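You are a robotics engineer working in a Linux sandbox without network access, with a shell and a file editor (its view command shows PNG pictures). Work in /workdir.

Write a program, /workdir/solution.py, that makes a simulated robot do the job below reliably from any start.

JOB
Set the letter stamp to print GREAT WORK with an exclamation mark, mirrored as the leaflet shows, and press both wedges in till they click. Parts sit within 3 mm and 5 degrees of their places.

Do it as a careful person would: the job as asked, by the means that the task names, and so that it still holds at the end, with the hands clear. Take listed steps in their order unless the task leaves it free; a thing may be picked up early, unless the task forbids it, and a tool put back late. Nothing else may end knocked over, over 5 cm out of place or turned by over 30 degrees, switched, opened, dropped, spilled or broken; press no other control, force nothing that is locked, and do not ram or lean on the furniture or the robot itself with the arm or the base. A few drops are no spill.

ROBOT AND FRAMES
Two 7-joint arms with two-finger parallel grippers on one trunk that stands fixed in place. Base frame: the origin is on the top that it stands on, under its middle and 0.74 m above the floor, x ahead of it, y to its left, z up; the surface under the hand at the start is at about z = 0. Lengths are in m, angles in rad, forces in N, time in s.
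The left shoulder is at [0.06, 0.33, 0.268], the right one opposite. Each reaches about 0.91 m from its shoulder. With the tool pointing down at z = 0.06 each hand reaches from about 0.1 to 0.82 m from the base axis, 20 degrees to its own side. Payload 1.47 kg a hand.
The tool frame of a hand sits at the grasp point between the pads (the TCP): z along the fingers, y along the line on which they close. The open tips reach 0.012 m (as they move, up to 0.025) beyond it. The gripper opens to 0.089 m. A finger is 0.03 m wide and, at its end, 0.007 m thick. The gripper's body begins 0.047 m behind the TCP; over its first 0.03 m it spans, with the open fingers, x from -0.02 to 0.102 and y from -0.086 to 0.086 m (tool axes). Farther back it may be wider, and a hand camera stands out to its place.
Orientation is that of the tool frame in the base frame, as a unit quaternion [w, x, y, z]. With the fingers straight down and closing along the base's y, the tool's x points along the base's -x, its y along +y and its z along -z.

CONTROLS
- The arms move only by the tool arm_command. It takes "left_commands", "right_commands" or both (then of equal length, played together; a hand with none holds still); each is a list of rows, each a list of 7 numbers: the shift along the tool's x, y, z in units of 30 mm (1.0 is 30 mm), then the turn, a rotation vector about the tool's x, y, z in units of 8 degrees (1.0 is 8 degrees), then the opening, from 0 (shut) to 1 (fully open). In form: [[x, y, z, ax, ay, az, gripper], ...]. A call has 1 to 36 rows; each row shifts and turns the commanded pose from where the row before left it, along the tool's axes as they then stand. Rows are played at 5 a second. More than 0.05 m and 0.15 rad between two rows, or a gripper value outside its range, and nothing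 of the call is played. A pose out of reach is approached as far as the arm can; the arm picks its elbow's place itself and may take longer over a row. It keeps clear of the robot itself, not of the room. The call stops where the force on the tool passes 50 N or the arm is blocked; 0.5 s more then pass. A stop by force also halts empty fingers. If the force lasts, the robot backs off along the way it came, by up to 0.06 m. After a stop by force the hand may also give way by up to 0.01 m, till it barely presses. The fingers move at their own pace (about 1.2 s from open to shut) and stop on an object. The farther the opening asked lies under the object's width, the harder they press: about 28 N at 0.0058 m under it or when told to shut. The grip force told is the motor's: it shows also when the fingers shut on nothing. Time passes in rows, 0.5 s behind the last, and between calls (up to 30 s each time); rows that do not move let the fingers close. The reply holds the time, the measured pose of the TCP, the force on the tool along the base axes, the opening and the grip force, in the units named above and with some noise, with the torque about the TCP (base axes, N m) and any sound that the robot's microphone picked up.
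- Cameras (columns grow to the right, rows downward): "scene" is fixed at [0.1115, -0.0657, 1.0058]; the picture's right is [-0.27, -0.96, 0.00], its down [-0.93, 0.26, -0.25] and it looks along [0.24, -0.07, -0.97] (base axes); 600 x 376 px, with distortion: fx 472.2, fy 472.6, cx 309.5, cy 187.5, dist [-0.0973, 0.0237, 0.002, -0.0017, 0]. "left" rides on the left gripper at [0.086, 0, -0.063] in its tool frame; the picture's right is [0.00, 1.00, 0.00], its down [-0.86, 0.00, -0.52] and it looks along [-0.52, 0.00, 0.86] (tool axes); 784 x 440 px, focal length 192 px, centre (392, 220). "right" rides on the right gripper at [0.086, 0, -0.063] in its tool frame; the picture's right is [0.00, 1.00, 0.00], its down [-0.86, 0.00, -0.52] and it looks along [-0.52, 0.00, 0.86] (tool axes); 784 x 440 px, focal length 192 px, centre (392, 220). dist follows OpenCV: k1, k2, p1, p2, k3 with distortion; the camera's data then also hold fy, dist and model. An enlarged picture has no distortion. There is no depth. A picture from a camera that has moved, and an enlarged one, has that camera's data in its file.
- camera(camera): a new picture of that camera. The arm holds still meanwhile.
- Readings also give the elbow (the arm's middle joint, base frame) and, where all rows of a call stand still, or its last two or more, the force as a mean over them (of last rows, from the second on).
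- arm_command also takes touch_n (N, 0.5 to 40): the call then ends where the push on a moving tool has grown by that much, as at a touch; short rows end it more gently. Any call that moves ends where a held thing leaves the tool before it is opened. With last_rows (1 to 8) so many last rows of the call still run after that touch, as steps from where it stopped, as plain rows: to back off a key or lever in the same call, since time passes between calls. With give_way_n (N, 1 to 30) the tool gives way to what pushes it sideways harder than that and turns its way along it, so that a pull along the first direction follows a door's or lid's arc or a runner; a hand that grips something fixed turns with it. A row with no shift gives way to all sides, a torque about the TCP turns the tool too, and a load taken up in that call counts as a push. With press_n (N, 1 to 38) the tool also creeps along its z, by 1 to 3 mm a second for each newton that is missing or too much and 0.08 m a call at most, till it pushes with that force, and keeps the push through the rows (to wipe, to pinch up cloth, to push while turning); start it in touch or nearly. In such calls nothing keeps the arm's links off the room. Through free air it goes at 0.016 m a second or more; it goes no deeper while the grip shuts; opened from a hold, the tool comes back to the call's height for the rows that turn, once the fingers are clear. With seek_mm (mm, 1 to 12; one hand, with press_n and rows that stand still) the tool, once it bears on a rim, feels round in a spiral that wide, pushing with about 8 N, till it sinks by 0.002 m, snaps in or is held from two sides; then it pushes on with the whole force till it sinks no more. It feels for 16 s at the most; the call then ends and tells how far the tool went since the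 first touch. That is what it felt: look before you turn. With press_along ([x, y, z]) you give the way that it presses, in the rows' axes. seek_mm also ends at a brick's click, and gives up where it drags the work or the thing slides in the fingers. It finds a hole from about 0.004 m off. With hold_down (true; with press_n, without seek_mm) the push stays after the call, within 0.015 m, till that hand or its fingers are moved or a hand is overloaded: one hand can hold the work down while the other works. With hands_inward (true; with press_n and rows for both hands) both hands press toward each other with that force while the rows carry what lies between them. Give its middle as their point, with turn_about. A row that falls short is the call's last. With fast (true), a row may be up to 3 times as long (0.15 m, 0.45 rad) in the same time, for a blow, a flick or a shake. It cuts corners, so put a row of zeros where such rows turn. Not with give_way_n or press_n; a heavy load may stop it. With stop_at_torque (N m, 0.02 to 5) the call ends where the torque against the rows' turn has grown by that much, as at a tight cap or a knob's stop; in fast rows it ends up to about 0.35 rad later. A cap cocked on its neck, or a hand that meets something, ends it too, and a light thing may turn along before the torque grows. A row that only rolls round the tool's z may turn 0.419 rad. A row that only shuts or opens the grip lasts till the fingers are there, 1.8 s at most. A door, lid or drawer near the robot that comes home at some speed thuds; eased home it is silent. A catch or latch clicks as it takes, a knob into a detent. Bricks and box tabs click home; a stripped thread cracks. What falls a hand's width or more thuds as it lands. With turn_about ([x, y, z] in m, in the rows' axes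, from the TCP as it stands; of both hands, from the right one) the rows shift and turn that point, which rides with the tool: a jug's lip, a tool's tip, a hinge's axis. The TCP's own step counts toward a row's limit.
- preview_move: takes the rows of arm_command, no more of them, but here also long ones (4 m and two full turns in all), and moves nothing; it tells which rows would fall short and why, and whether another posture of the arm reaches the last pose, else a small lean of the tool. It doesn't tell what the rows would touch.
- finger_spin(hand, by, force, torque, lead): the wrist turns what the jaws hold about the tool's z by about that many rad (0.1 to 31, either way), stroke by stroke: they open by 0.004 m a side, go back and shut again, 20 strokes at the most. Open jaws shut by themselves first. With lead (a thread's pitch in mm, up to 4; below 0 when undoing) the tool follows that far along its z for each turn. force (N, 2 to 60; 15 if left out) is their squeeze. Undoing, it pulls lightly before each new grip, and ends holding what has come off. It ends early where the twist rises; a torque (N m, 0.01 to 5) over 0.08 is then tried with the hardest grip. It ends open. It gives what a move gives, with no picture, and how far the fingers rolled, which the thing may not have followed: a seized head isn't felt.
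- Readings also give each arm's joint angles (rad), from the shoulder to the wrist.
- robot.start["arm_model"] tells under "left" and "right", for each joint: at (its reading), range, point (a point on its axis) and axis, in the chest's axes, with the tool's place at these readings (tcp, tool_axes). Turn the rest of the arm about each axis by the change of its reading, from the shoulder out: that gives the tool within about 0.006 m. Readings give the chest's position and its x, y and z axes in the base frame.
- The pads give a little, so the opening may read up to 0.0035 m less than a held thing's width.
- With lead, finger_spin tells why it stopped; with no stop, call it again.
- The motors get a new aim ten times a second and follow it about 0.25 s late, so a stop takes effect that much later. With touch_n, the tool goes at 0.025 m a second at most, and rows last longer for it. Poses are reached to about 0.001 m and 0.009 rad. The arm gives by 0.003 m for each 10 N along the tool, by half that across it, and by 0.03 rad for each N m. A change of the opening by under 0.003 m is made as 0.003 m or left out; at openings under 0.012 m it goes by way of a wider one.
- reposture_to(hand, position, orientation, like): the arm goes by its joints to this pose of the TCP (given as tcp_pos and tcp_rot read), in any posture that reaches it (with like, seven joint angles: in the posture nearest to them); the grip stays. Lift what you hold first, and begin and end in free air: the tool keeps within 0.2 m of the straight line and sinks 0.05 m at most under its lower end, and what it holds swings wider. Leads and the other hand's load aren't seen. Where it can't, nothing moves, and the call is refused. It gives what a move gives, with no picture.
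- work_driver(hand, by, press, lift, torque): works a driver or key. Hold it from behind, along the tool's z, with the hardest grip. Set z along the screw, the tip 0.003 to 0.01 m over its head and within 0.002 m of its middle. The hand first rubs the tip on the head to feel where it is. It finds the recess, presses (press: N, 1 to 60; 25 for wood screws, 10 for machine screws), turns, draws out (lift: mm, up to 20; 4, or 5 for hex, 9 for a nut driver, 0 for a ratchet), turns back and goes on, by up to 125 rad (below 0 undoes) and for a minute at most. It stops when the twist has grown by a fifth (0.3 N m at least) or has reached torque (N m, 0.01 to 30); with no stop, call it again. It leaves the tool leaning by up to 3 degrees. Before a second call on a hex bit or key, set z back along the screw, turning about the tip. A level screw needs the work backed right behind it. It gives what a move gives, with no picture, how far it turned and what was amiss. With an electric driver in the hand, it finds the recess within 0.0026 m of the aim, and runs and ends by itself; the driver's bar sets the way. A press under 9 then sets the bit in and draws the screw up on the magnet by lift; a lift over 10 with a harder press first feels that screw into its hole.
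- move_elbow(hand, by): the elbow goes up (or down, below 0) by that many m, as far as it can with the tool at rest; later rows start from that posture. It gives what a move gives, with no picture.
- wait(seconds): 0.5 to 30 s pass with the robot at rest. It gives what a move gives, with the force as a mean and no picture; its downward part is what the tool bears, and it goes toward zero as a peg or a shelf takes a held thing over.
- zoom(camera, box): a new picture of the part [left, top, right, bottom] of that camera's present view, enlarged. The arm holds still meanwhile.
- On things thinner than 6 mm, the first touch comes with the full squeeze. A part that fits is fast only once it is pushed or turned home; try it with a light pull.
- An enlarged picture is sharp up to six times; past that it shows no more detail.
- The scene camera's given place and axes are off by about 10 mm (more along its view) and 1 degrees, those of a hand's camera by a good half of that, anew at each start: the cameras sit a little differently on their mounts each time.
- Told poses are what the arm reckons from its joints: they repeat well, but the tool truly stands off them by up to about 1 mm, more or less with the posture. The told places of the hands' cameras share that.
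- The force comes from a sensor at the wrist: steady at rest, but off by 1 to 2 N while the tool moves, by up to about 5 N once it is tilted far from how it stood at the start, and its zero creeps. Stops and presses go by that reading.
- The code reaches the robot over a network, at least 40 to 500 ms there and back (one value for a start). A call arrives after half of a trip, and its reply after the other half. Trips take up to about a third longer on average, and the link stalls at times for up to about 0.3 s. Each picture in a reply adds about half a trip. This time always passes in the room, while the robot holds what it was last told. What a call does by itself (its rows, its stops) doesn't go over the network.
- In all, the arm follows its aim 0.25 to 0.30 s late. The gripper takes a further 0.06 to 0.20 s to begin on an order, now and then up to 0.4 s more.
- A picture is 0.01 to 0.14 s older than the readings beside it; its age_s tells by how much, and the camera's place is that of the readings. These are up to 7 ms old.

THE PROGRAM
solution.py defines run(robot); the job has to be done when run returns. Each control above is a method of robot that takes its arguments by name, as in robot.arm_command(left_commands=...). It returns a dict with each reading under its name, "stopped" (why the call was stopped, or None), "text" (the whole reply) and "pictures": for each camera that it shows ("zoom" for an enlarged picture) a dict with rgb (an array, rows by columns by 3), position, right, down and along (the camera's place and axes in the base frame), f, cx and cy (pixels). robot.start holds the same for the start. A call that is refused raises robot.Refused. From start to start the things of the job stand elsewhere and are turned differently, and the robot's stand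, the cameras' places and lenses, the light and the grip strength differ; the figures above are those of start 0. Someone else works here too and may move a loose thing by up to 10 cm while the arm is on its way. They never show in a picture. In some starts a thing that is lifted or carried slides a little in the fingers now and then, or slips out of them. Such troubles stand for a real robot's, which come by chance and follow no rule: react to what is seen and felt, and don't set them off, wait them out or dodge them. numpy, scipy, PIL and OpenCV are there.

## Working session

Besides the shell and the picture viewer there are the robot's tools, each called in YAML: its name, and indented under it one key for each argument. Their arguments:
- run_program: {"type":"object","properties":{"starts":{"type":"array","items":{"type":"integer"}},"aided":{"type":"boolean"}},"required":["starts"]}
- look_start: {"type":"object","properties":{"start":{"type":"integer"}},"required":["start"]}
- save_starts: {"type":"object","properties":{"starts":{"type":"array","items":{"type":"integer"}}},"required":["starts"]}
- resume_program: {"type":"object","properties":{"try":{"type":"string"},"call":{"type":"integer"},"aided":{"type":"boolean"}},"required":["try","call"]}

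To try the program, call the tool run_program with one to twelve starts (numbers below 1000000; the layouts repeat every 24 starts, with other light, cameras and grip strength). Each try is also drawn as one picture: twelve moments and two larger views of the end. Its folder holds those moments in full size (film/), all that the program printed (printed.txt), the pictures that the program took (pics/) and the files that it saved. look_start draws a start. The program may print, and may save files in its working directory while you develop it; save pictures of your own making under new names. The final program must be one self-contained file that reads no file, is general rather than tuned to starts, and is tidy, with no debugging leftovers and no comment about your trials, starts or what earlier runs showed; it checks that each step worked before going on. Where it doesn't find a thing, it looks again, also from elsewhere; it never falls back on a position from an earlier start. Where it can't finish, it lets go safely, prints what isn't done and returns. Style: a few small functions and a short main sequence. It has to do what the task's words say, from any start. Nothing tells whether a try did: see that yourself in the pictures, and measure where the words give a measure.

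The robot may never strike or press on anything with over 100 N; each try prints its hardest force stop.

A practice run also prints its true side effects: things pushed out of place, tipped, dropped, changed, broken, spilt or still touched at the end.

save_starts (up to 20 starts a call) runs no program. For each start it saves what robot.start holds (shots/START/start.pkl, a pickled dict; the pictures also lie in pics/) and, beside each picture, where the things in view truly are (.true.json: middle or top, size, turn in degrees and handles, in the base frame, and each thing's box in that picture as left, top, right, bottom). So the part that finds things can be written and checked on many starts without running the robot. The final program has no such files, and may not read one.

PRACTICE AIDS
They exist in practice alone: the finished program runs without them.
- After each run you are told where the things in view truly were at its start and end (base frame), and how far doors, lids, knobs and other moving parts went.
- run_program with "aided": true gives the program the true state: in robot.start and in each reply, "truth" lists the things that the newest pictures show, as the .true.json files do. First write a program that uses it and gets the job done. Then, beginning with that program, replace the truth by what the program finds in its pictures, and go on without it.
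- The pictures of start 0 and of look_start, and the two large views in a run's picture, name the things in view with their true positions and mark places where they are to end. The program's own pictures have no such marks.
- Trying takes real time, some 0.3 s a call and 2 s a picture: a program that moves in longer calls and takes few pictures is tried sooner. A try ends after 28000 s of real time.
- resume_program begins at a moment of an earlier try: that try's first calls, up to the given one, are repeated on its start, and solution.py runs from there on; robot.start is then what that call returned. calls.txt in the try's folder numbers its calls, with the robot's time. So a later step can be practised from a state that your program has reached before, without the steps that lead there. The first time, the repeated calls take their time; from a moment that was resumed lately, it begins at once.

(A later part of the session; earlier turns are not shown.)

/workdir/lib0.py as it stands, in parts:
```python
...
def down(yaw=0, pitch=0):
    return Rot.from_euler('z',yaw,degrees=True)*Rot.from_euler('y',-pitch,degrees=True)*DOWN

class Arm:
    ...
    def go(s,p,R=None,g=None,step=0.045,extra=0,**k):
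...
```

View /workdir/v/leaf.png

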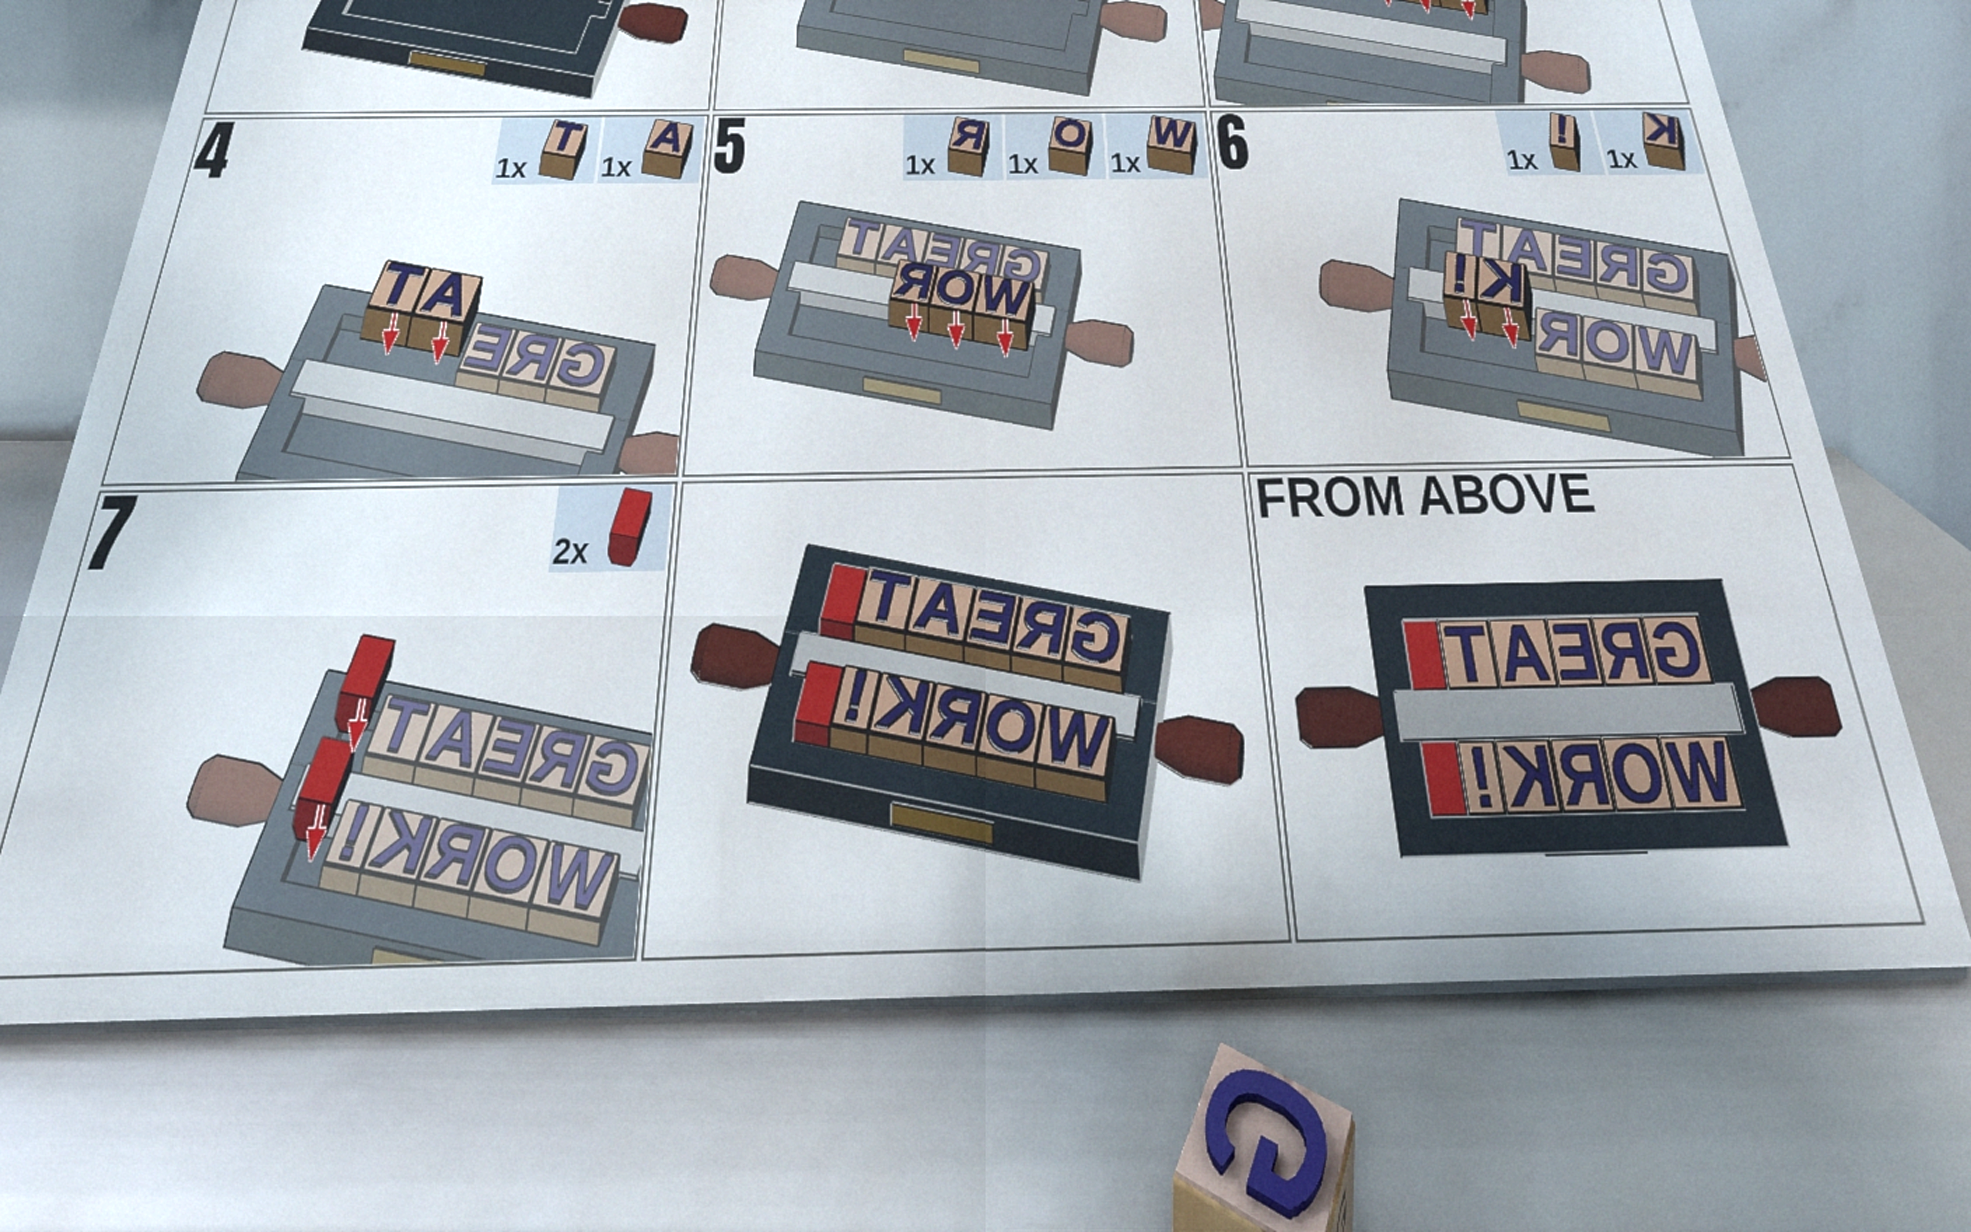

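```bash
cd /workdir; cat >> lib0.py <<'E'

CAM=np.array([0.086,0,-0.063]); ALONG=np.array([-0.5173,0,0.8558])
def campose(target, dist, yaw, pitch):
    R=down(yaw,pitch)
    c=np.array(target)-dist*R.apply(ALONG)
    return c-R.apply(CAM), R
def proj(pic,P):
    v=np.array(P)-pic['position']; z=v@pic['along']
    return np.array([pic['cx']+pic['f']*(v@pic['right'])/z, pic['cy']+pic['f']*(v@pic['down'])/z])
def zoomat(robot,hand,P,k):
    pic=robot.camera(camera=hand)['pictures'][hand]
    u,v=proj(pic,P); w,h=392/k,220/k
    return robot.zoom(camera=hand,box=[int(u-w),int(v-h),int(u+w),int(v+h)])['pictures']['zoom']
E
cat lib0.py > solution.py; cat >> solution.py <<'E'

def run(robot):
    L=Arm(robot,'left'); R=Arm(robot,'right')
    L.go([0.35,0.25,0.33],down(0,0))
    d=R.go([0.42,-0.145,0.30],down(0,50))
    zoomat(robot,'right',[0.66,-0.03,0.22],3)
    zoomat(robot,'right',[0.66,-0.23,0.22],3)
    zoomat(robot,'right',[0.56,0.0,0.09],6)
    # frame from above
    R.go([0.30,-0.11,0.2],down(0,-31))
    R.go([0.33-0.04,-0.11,0.10],down(0,-31))
    zoomat(robot,'right',[0.335,-0.11,0.02],1.5)
    zoomat(robot,'right',[0.335,-0.05,0.02],3)
    zoomat(robot,'right',[0.335,-0.17,0.02],3)
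    R.go([0.335,-0.11,0.08],down(0,0))
    zoomat(robot,'right',[0.335,-0.11,0.02],1.5)
    R.go([0.335,-0.11,0.10],down(60,0))
    zoomat(robot,'right',[0.335,-0.11,0.02],1.5)
    R.go([0.396,-0.34,0.15],down(0,0))
    for yaw in (-40,50):
        R.go([0.396,-0.34,0.06],down(yaw,0))
        zoomat(robot,'right',[0.396,-0.34,0.007],5)
    R.go([0.278,-0.25,0.15],down(0,0))
    R.go([0.278,-0.25,0.07],down(0,0))
    zoomat(robot,'right',[0.278,-0.25,0.02],4)
    R.go([0.278,-0.25,0.15],down(0,0))
    R.go([0.44,0.02,0.15],down(0,0))
    R.go([0.44,0.02,0.06],down(0,0))
    zoomat(robot,'right',[0.452,0.019,0.007],2)
E
```

```text
(no output)
```

run_program:
  starts: [0]
  aided: true

```text
start 0: the program crashed; ended at 11 s after 12 calls; force stops 0; side effects: none; picture: runs/003_start0/film.png
truly, at the start (base frame, m): line bar middle [0.452, 0.019, 0.007], turned 84.0 degrees; letter g block middle [0.476, -0.198, 0.014], turned -30.0 degrees; letter r block middle [0.128, -0.094, 0.014], turned -123.0 degrees; letter e block middle [0.278, -0.25, 0.014], turned -177.0 degrees; letter a block middle [0.411, -0.203, 0.014], turned 104.0 degrees; letter t block middle [0.245, 0.053, 0.014], turned -126.0 degrees; letter w block middle [0.192, -0.191, 0.014], turned -43.0 degrees; letter o block middle [0.229, -0.068, 0.014], turned -94.0 degrees; letter r block middle [0.212, -0.31, 0.014], turned 27.0 degrees; letter k block middle [0.402, -0.421, 0.014], turned 172.0 degrees; exclamation mark block middle [0.23, -0.014, 0.014], turned -63.0 degrees; locking wedge middle [0.35, 0.204, 0.007], turned 139.0 degrees; locking wedge middle [0.396, -0.34, 0.007], turned -130.0 degrees; letter stamp leaflet middle [0.614, -0.145, 0.133],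 turned -88.0 degrees; letter frame middle [0.335, -0.11, 0.012], turned -90.0 degrees; wooden grip middle [0.445, 0.305, 0.048], turned -90.0 degrees
truly, at the end (base frame, m): line bar middle [0.452, 0.019, 0.007], turned 84.0 degrees; letter g block middle [0.476, -0.198, 0.014], turned -30.0 degrees; letter r block middle [0.128, -0.094, 0.014], turned -123.0 degrees; letter e block middle [0.278, -0.25, 0.014], turned -177.0 degrees; letter a block middle [0.411, -0.203, 0.014], turned 104.0 degrees; letter t block middle [0.245, 0.053, 0.014], turned -126.0 degrees; letter w block middle [0.192, -0.191, 0.014], turned -43.0 degrees; letter o block middle [0.229, -0.068, 0.014], turned -94.0 degrees; letter r block middle [0.212, -0.31, 0.014], turned 27.0 degrees; letter k block middle [0.402, -0.421, 0.014], turned 172.0 degrees; exclamation mark block middle [0.23, -0.014, 0.014], turned -63.0 degrees; locking wedge middle [0.35, 0.204, 0.007], turned 139.0 degrees; locking wedge middle [0.396, -0.34, 0.007], turned -130.0 degrees; letter frame middle [0.335, -0.11, 0.012], turned -90.0 degrees; wooden grip middle [0.445, 0.305, 0.048], turned -90.0 degrees; letter stamp leaflet middle [0.614, -0.145, 0.133], turned -88.0 degrees
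left go [0.35 0.25 0.33] -> [0.3498 0.2502 0.3297] err 0.16 None [0.0, 0.1, -0.2] 0.0888 [0.325, -0.609, -0.04, 2.293, -0.023, 1.457, -2.847] t 2.2
right go [ 0.42  -0.145  0.3  ] -> [ 0.419  -0.1448  0.2991] err 0.51 None [0.6, -0.4, 0.0] 0.0888 [-0.543, -1.426, 1.058, 2.691, 1.203, 0.796, 2.932] t 4.6
right go [ 0.3  -0.11  0.2 ] -> [ 0.3008 -0.1097  0.2005] err 0.52 None [-0.2, 0.4, -0.1] 0.0888 [-1.168, -1.018, 1.299, 2.121, 0.855, 2.012, 2.92] t 9.2
right go [ 0.29 -0.11  0.1 ] -> [ 0.2907 -0.11    0.0991] err 0.41 None [-0.2, 0.4, 0.0] 0.0888 [-1.178, -1.107, 1.506, 2.267, 1.028, 1.848, 2.868] t 10.5
Traceback (most recent call last):
  File "solution.py", line 54, in run
    zoomat(robot,'right',[0.335,-0.11,0.02],1.5)
    ~~~~~~^^^^^^^^^^^^^^^^^^^^^^^^^^^^^^^^^^^^^^
  File "solution.py", line 42, in zoomat
    return robot.zoom(camera=hand,box=[int(u-w),int(v-h),int(u+w),int(v+h)])['pictures']['zoom']
           ~~~~~~~~~~^^^^^^^^^^^^^^^^^^^^^^^^^^^^^^^^^^^^^^^^^^^^^^^^^^^^^^^
Refused: 458 is not a number from 0 to 440
```

```bash
cd /workdir; python3 - <<'E'
s=open('lib0.py').read()
s=s.replace("w,h=392/k,220/k\n","w,h=392/k,220/k; u=np.clip(u,w,784-w); v=np.clip(v,h,440-h)\n")
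open('lib0.py','w').write(s)
s=open('solution.py').read()
s=s.replace("w,h=392/k,220/k\n","w,h=392/k,220/k; u=np.clip(u,w,784-w); v=np.clip(v,h,440-h)\n")
s=s.replace("R.go([0.33-0.04,-0.11,0.10],down(0,-31))","R.go([0.375,-0.11,0.10],down(0,-31))")
open('solution.py','w').write(s)
E
```

```text
(no output)
```

run_program:
  starts: [0]
  aided: true

```text
start 0: the program ran to its end; ended at 35 s after 38 calls; force stops 0; side effects: none; picture: runs/004_start0/film.png
truly, at the start (base frame, m): line bar middle [0.452, 0.019, 0.007], turned 84.0 degrees; letter g block middle [0.476, -0.198, 0.014], turned -30.0 degrees; letter r block middle [0.128, -0.094, 0.014], turned -123.0 degrees; letter e block middle [0.278, -0.25, 0.014], turned -177.0 degrees; letter a block middle [0.411, -0.203, 0.014], turned 104.0 degrees; letter t block middle [0.245, 0.053, 0.014], turned -126.0 degrees; letter w block middle [0.192, -0.191, 0.014], turned -43.0 degrees; letter o block middle [0.229, -0.068, 0.014], turned -94.0 degrees; letter r block middle [0.212, -0.31, 0.014], turned 27.0 degrees; letter k block middle [0.402, -0.421, 0.014], turned 172.0 degrees; exclamation mark block middle [0.23, -0.014, 0.014], turned -63.0 degrees; locking wedge middle [0.35, 0.204, 0.007], turned 139.0 degrees; locking wedge middle [0.396, -0.34, 0.007], turned -130.0 degrees; letter stamp leaflet middle [0.614, -0.145, 0.133], turned -88.0 degrees; letter frame middle [0.335, -0.11, 0.012], turned -90.0 degrees; wooden grip middle [0.445, 0.305, 0.048], turned -90.0 degrees
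truly, at the end (base frame, m): line bar middle [0.452, 0.019, 0.007], turned 84.0 degrees; letter g block middle [0.476, -0.198, 0.014], turned -30.0 degrees; letter r block middle [0.128, -0.094, 0.014], turned -123.0 degrees; letter e block middle [0.278, -0.25, 0.014], turned -177.0 degrees; letter a block middle [0.411, -0.203, 0.014], turned 104.0 degrees; letter t block middle [0.245, 0.053, 0.014], turned -126.0 degrees; letter w block middle [0.192, -0.191, 0.014], turned -43.0 degrees; letter o block middle [0.229, -0.068, 0.014], turned -94.0 degrees; letter r block middle [0.212, -0.31, 0.014], turned 27.0 degrees; letter k block middle [0.402, -0.421, 0.014], turned 172.0 degrees; locking wedge middle [0.35, 0.204, 0.007], turned 139.0 degrees; locking wedge middle [0.396, -0.34, 0.007], turned -130.0 degrees; letter frame middle [0.335, -0.11, 0.012], turned -90.0 degrees; letter stamp leaflet middle [0.614, -0.145, 0.133], turned -88.0 degrees; wooden grip middle [0.445, 0.305, 0.048], turned -90.0 degrees; yellow ink roller middle [0.37, 0.305, 0.01], turned -90.0 degrees
left go [0.35 0.25 0.33] -> [0.3498 0.2502 0.3297] err 0.16 None [0.0, 0.1, -0.2] 0.0888 [0.325, -0.609, -0.04, 2.293, -0.023, 1.457, -2.847] t 2.2
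right go [ 0.42  -0.145  0.3  ] -> [ 0.419  -0.1448  0.2991] err 0.51 None [0.6, -0.4, 0.0] 0.0888 [-0.543, -1.426, 1.058, 2.691, 1.203, 0.796, 2.932] t 4.6
right go [ 0.3  -0.11  0.2 ] -> [ 0.3008 -0.1097  0.2005] err 0.52 None [-0.2, 0.4, -0.1] 0.0888 [-1.168, -1.018, 1.299, 2.121, 0.855, 2.012, 2.92] t 9.2
right go [ 0.375 -0.11   0.1  ] -> [ 0.375  -0.109   0.0988] err 0.39 None [-0.1, 0.3, 0.0] 0.0888 [-1.501, -1.079, 1.648, 1.984, 0.997, 1.841, 2.868] t 10.5
right go [ 0.335 -0.11   0.08 ] -> [ 0.3359 -0.1109  0.0809] err 0.34 None [0.0, 0.2, 0.4] 0.0888 [-0.82, -1.203, 1.433, 2.543, 1.251, 1.34, 2.934] t 14.0
right go [ 0.335 -0.11   0.1  ] -> [ 0.3344 -0.1097  0.0998] err 0.28 None [0.1, 0.3, 0.1] 0.0888 [-0.771, -1.051, 1.381, 2.536, 1.112, 1.253, 1.95] t 16.9
right go [ 0.396 -0.34   0.15 ] -> [ 0.3964 -0.3402  0.1501] err 0.36 None [0.0, 0.2, 0.0] 0.0888 [-1.363, -1.023, 1.178, 2.541, 0.951, 1.325, 2.351] t 19.8
right go [ 0.396 -0.34   0.06 ] -> [ 0.3958 -0.3401  0.0597] err 0.56 None [0.0, 0.1, 0.3] 0.0888 [-1.471, -1.115, 1.487, 2.611, 1.26, 1.215, 2.929] t 21.5
right go [ 0.396 -0.34   0.06 ] -> [ 0.3951 -0.3398  0.0597] err 0.26 None [0.1, 0.4, 0.1] 0.0888 [-1.449, -0.878, 1.491, 2.627, 1.126, 1.019, 1.433] t 25.2
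right go [ 0.278 -0.25   0.15 ] -> [ 0.2784 -0.2496  0.1509] err 0.34 None [0.0, 0.2, 0.4] 0.0888 [-0.75, -1.412, 0.958, 2.831, 0.941, 1.59, 2.646] t 27.9
right go [ 0.278 -0.25   0.07 ] -> [ 0.2775 -0.25    0.0698] err 0.51 None [0.2, 0.0, 0.3] 0.0888 [-0.246, -0.689, 0.784, 3.014, 0.684, 0.792, 3.025] t 29.8
right go [ 0.278 -0.25   0.15 ] -> [ 0.2784 -0.2506  0.1499] err 0.54 None [0.3, 0.3, -0.1] 0.0888 [-0.428, -1.075, 0.759, 2.883, 0.691, 1.265, 2.89] t 31.6
right go [0.44 0.02 0.15] -> [ 0.4024 -0.0439  0.149 ] err 0.4 None [0.1, 0.1, 0.4] 0.0888 [-1.061, -1.115, 1.414, 2.154, 1.103, 1.447, 3.063] t 33.7
right go [0.44 0.02 0.06] -> [ 0.4029 -0.0428  0.1483] err 0.26 None [0.1, -0.1, 0.1] 0.0888 [-1.061, -1.115, 1.415, 2.154, 1.107, 1.445, 3.065] t 34.6
```

```bash
cd /workdir; ls runs/004_start0/pics/*.png; cat > mont.py <<'E'
import sys,cv2,numpy as np
out=sys.argv[1]; cols=int(sys.argv[2]); fs=sys.argv[3:]
ims=[]
for f in fs:
    im=cv2.imread(f)
    if im.shape[:2]!=(440,784):
        s=min(440/im.shape[0],784/im.shape[1]); im=cv2.resize(im,None,fx=s,fy=s)
        c=np.zeros((440,784,3),np.uint8); c[:im.shape[0],:im.shape[1]]=im[:440,:784]; im=c
    cv2.putText(im,'/'.join(f.split('/')[-3::2]),(5,15),0,0.5,(0,255,255),1); ims.append(im)
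while len(ims)%cols: ims.append(np.zeros_like(ims[0]))
M=np.vstack([np.hstack(ims[i:i+cols]) for i in range(0,len(ims),cols)])
if M.shape[1]>2000: M=cv2.resize(M,None,fx=2000/M.shape[1],fy=2000/M.shape[1],interpolation=cv2.INTER_AREA)
cv2.imwrite(out,M)
E
python3 mont.py v/a.png 2 $(ls runs/004_start0/pics/*zoom.png | head -6);  python3 mont.py v/b.png 2 $(ls runs/004_start0/pics/*zoom.png | tail -n +7)
```

```text
runs/004_start0/pics/000_left.png
runs/004_start0/pics/000_right.png
runs/004_start0/pics/000_scene.png
runs/004_start0/pics/003_right.png
runs/004_start0/pics/004_zoom.png
runs/004_start0/pics/006_right.png
runs/004_start0/pics/007_zoom.png
runs/004_start0/pics/008_right.png
runs/004_start0/pics/009_zoom.png
runs/004_start0/pics/013_right.png
runs/004_start0/pics/014_zoom.png
runs/004_start0/pics/015_right.png
runs/004_start0/pics/016_zoom.png
runs/004_start0/pics/017_right.png
runs/004_start0/pics/018_zoom.png
runs/004_start0/pics/020_right.png
runs/004_start0/pics/021_zoom.png
runs/004_start0/pics/024_right.png
runs/004_start0/pics/025_zoom.png
runs/004_start0/pics/028_right.png
runs/004_start0/pics/029_zoom.png
runs/004_start0/pics/032_right.png
runs/004_start0/pics/033_zoom.png
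runs/004_start0/pics/037_right.png
runs/004_start0/pics/038_zoom.png
runs/004_start0/pics/043_right.png
runs/004_start0/pics/044_zoom.png
```

View /workdir/v/a.png

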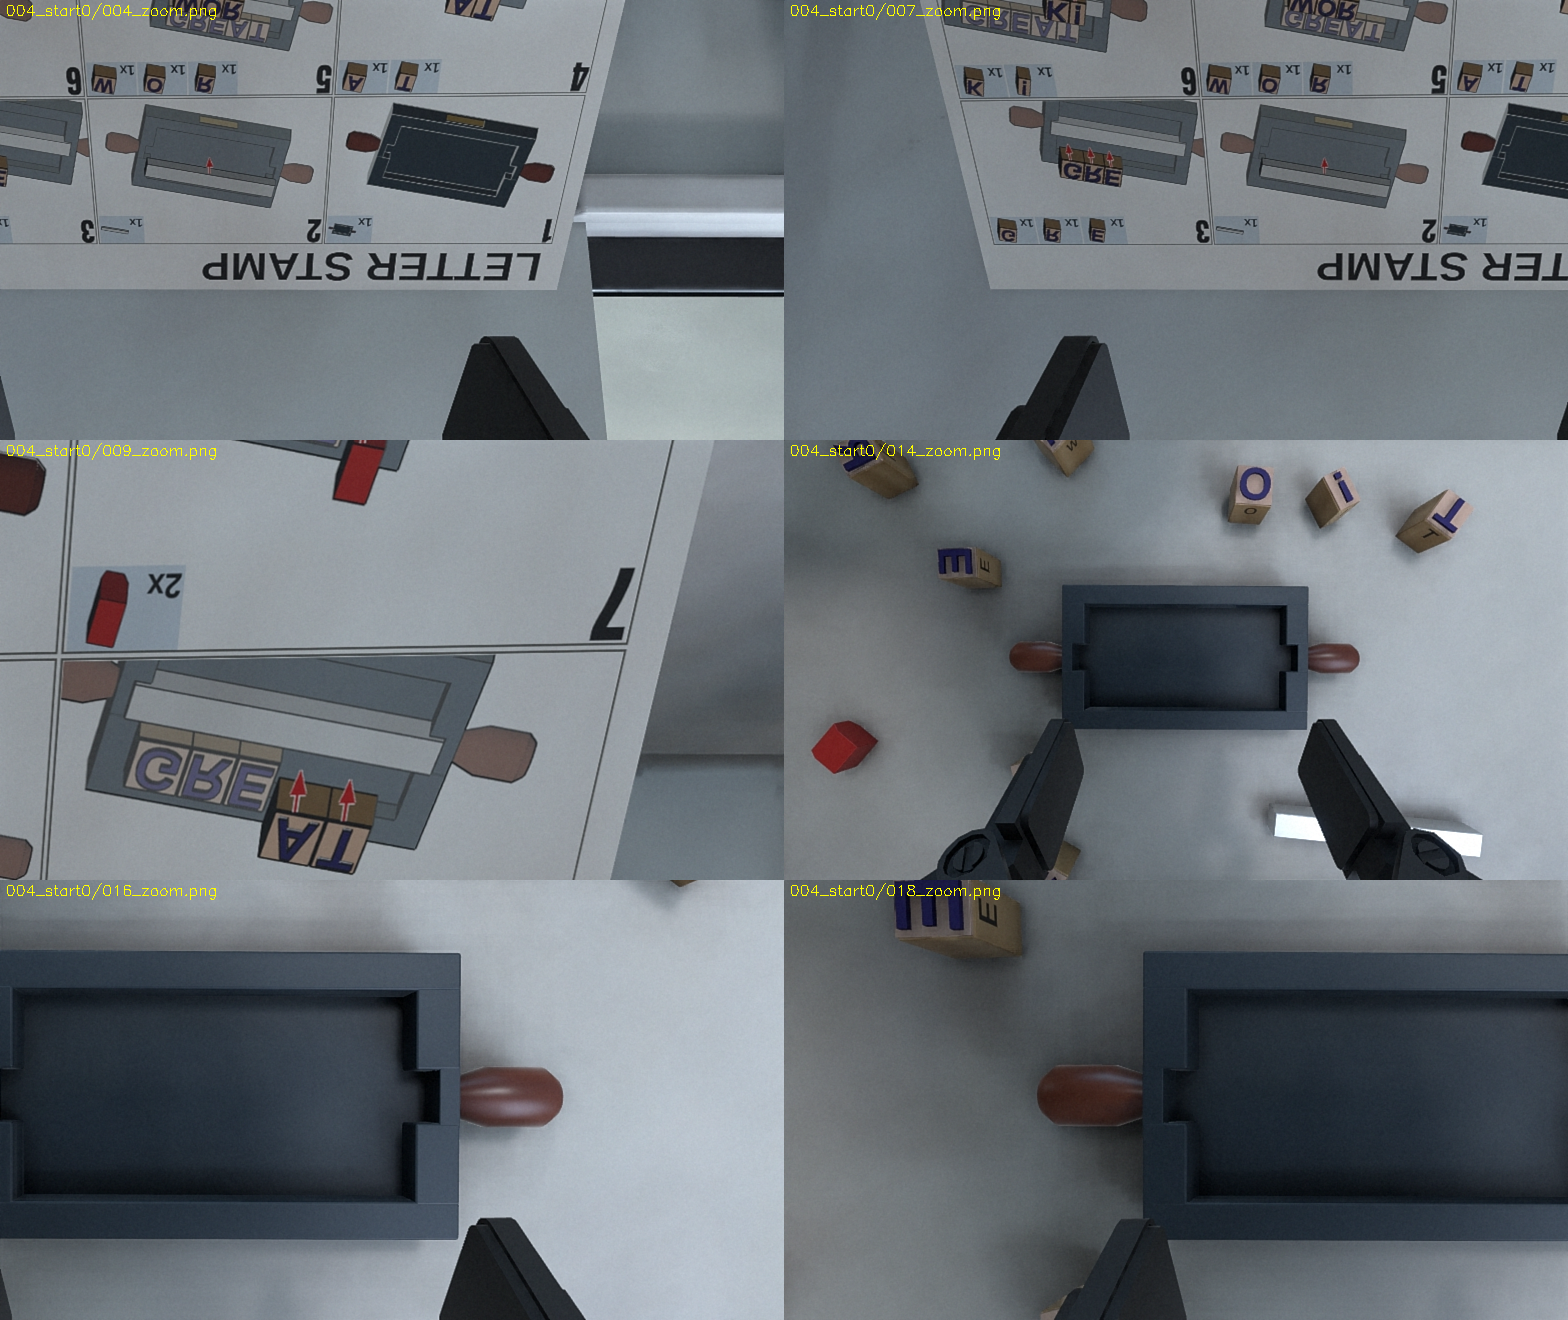

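View /workdir/v/b.png

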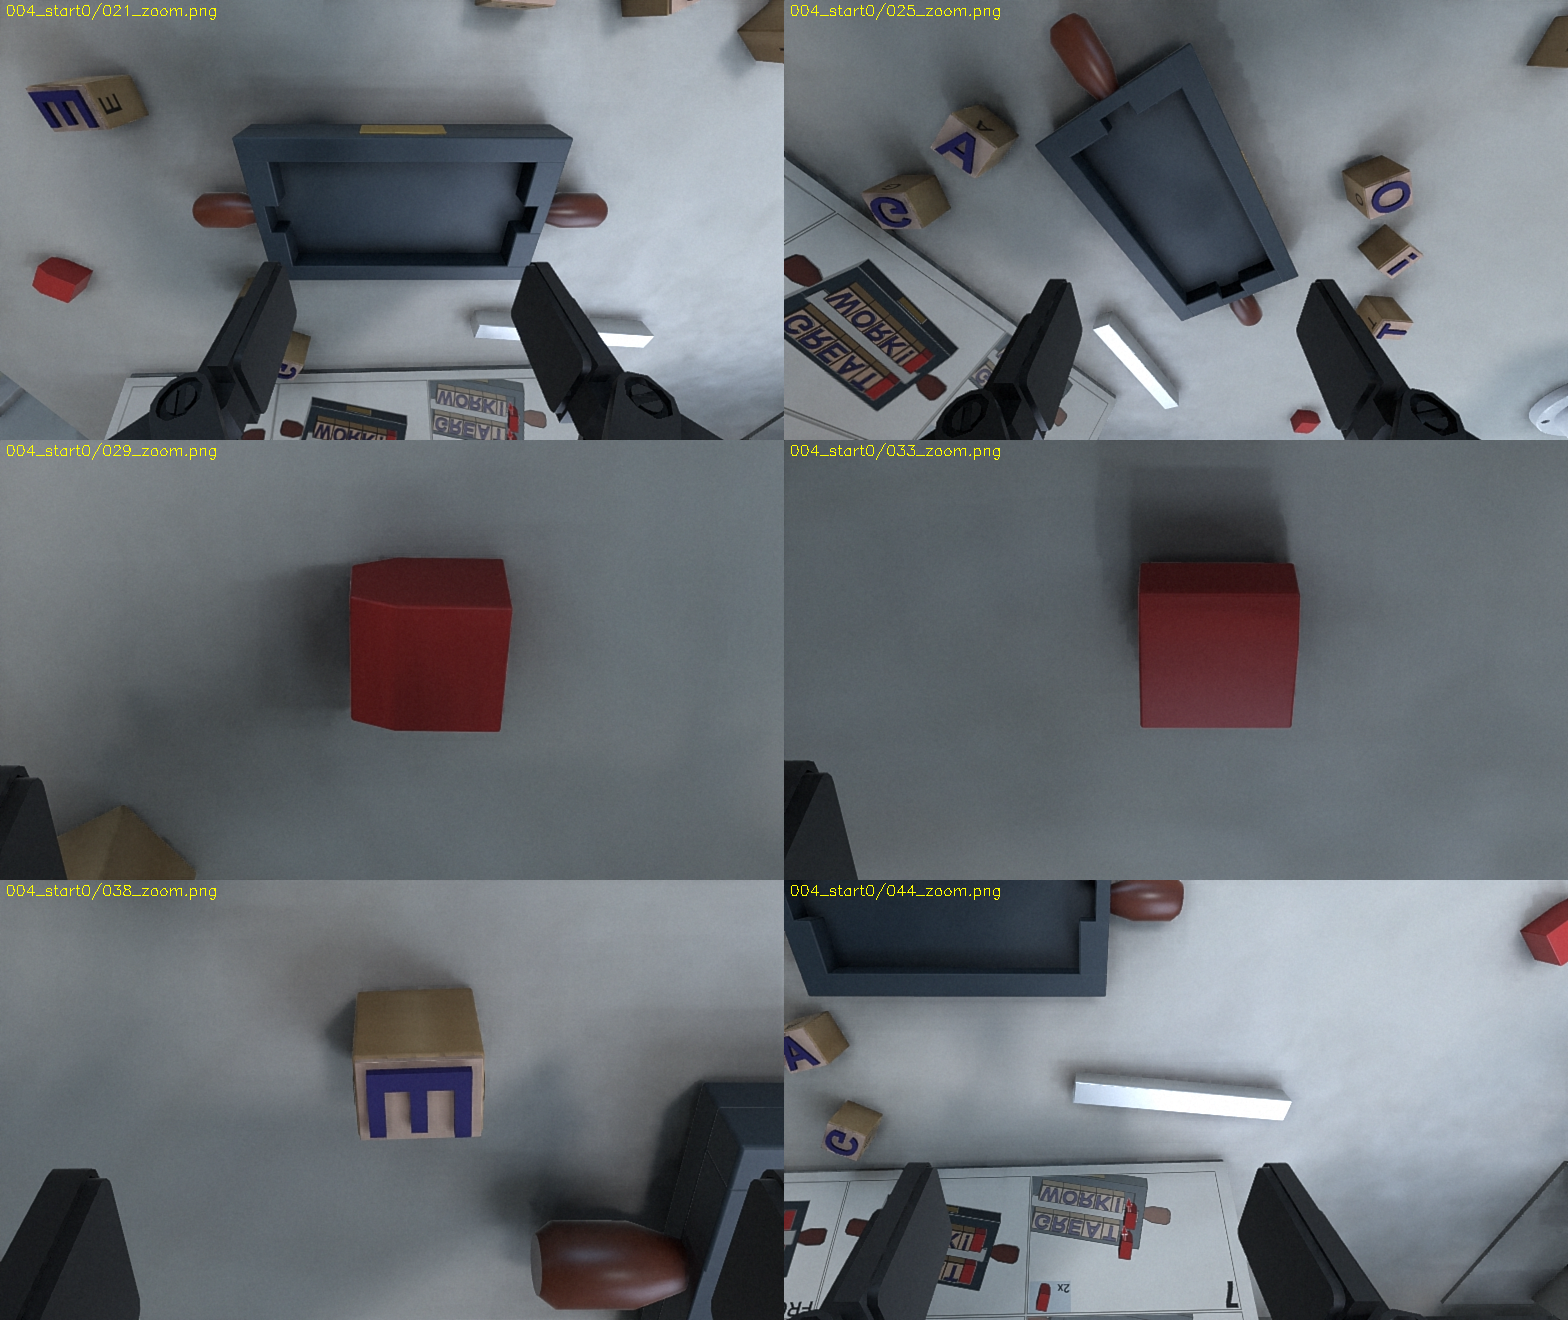

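```bash
cd /workdir; python3 mont.py v/a.png 3 $(for i in 1 2 3 4 5 6 7 8 9 10 11 0; do echo shots/$i/pics/000_left.png; done); pip list 2>/dev/null | head -40; python3 - <<'E'
import json,pickle,numpy as np
for s in range(12):
    d=pickle.load(open(f'/workdir/shots/{s}/start.pkl','rb'))
    T={}
    for c in ('scene','left','right'):
        for t in json.load(open(f'/workdir/shots/{s}/pics/000_{c}.true.json'))['things']: T[(t['name'],tuple(t['centre']))]=t
    print(s,d['left_tcp_pos'],d['right_tcp_pos'],d['left_tcp_rot'],d['right_tcp_rot'],len(T),[(t['name'][:14],t['centre'][:2],t['yaw']) for t in T.values() if 'block' not in t['name'] and 'wedge' not in t['name'] and 'bar' not in t['name']])
E
```

```text
0 [0.4626, -0.0099, 0.3132] [0.3034, -0.4594, 0.2888] [0.0, 0.0, 1.0, 0.0] [-0.001, 0.0, 1.0, 0.0] 16 [('letter stamp l', [0.614, -0.145], -88.0), ('letter frame', [0.335, -0.11], -90.0), ('wooden grip', [0.445, 0.305], -90.0)]
1 [0.4622, -0.0192, 0.3291] [0.396, -0.5043, 0.2962] [0.0, 0.0, 1.0, 0.0] [0.0, 0.0, 1.0, 0.0] 16 [('letter stamp l', [0.561, -0.155], -90.0), ('letter frame', [0.285, -0.16], -90.0), ('wooden grip', [0.395, 0.255], -90.0)]
2 [0.3898, 0.0347, 0.3362] [0.375, -0.2705, 0.301] [0.001, -0.001, 1.0, 0.0] [0.001, -0.001, 1.0, 0.0] 16 [('letter frame', [0.335, -0.11], -90.0), ('letter stamp l', [0.609, -0.11], -90.0), ('wooden grip', [0.445, 0.305], -90.0)]
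3 [0.4627, -0.007, 0.3232] [0.3915, -0.4193, 0.3402] [0.0, 0.0, 1.0, 0.0] [0.0, 0.0, 1.0, 0.0] 15 [('letter stamp l', [0.57, -0.052], -91.0), ('letter frame', [0.285, -0.06], -90.0)]
4 [0.3847, -0.0693, 0.3086] [0.4244, -0.4805, 0.2879] [0.0, 0.0, 1.0, 0.0] [0.0, 0.001, 1.0, -0.001] 15 [('letter frame', [0.335, -0.11], -90.0), ('letter stamp l', [0.603, -0.154], -91.0)]
5 [0.3886, -0.0472, 0.2889] [0.3527, -0.5263, 0.3506] [0.0, 0.0, 1.0, 0.0] [0.0, 0.0, 1.0, 0.0] 16 [('wooden grip', [0.445, 0.105], -90.0), ('yellow ink rol', [0.37, 0.105], -90.0), ('red ink roller', [0.29, 0.105], -90.0), ('green ink roll', [0.4, 0.17], -90.0)]
6 [0.4622, -0.0233, 0.2541] [0.3921, -0.4767, 0.3509] [0.0, 0.0, 1.0, 0.0] [0.001, 0.0, 1.0, 0.0] 16 [('letter stamp l', [0.62, -0.206], -90.0), ('wooden grip', [0.445, 0.205], -90.0), ('letter frame', [0.335, -0.21], -90.0)]
7 [0.4623, -0.0163, 0.3315] [0.3601, -0.5304, 0.3166] [0.0, 0.0, 1.0, 0.0] [0.001, 0.001, 1.0, 0.0] 15 [('letter stamp l', [0.56, -0.038], -90.0), ('letter frame', [0.285, -0.06], -90.0)]
8 [0.3893, -0.0426, 0.331] [0.4491, -0.4692, 0.2474] [0.0, 0.0, 1.0, 0.0] [0.0, 0.0, 1.0, 0.0] 15 [('letter stamp l', [0.563, -0.064], -90.0), ('letter frame', [0.285, -0.06], -90.0)]
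9 [0.4615, -0.0375, 0.2431] [0.3551, -0.5407, 0.35] [0.001, 0.001, 1.0, -0.001] [-0.001, -0.001, 1.0, 0.0] 16 [('letter stamp l', [0.617, -0.079], -88.0), ('letter frame', [0.335, -0.11], -90.0), ('wooden grip', [0.445, 0.305], -90.0)]
10 [0.4615, 0.0337, 0.3393] [0.4238, -0.4175, 0.3009] [0.0, 0.0, 1.0, 0.0] [0.001, 0.001, 1.0, -0.001] 16 [('letter stamp l', [0.567, -0.078], -89.0), ('letter frame', [0.285, -0.06], -90.0), ('wooden grip', [0.395, 0.355], -90.0)]
11 [0.4622, -0.0172, 0.2426] [0.0687, -0.7302, 0.325] [-0.001, 0.0, 1.0, 0.0] [0.0, 0.0, 1.0, 0.0] 16 [('letter stamp l', [0.599, -0.162], -91.0), ('wooden grip', [0.445, 0.155], -90.0), ('yellow ink rol', [0.37, 0.155], -90.0)]
```

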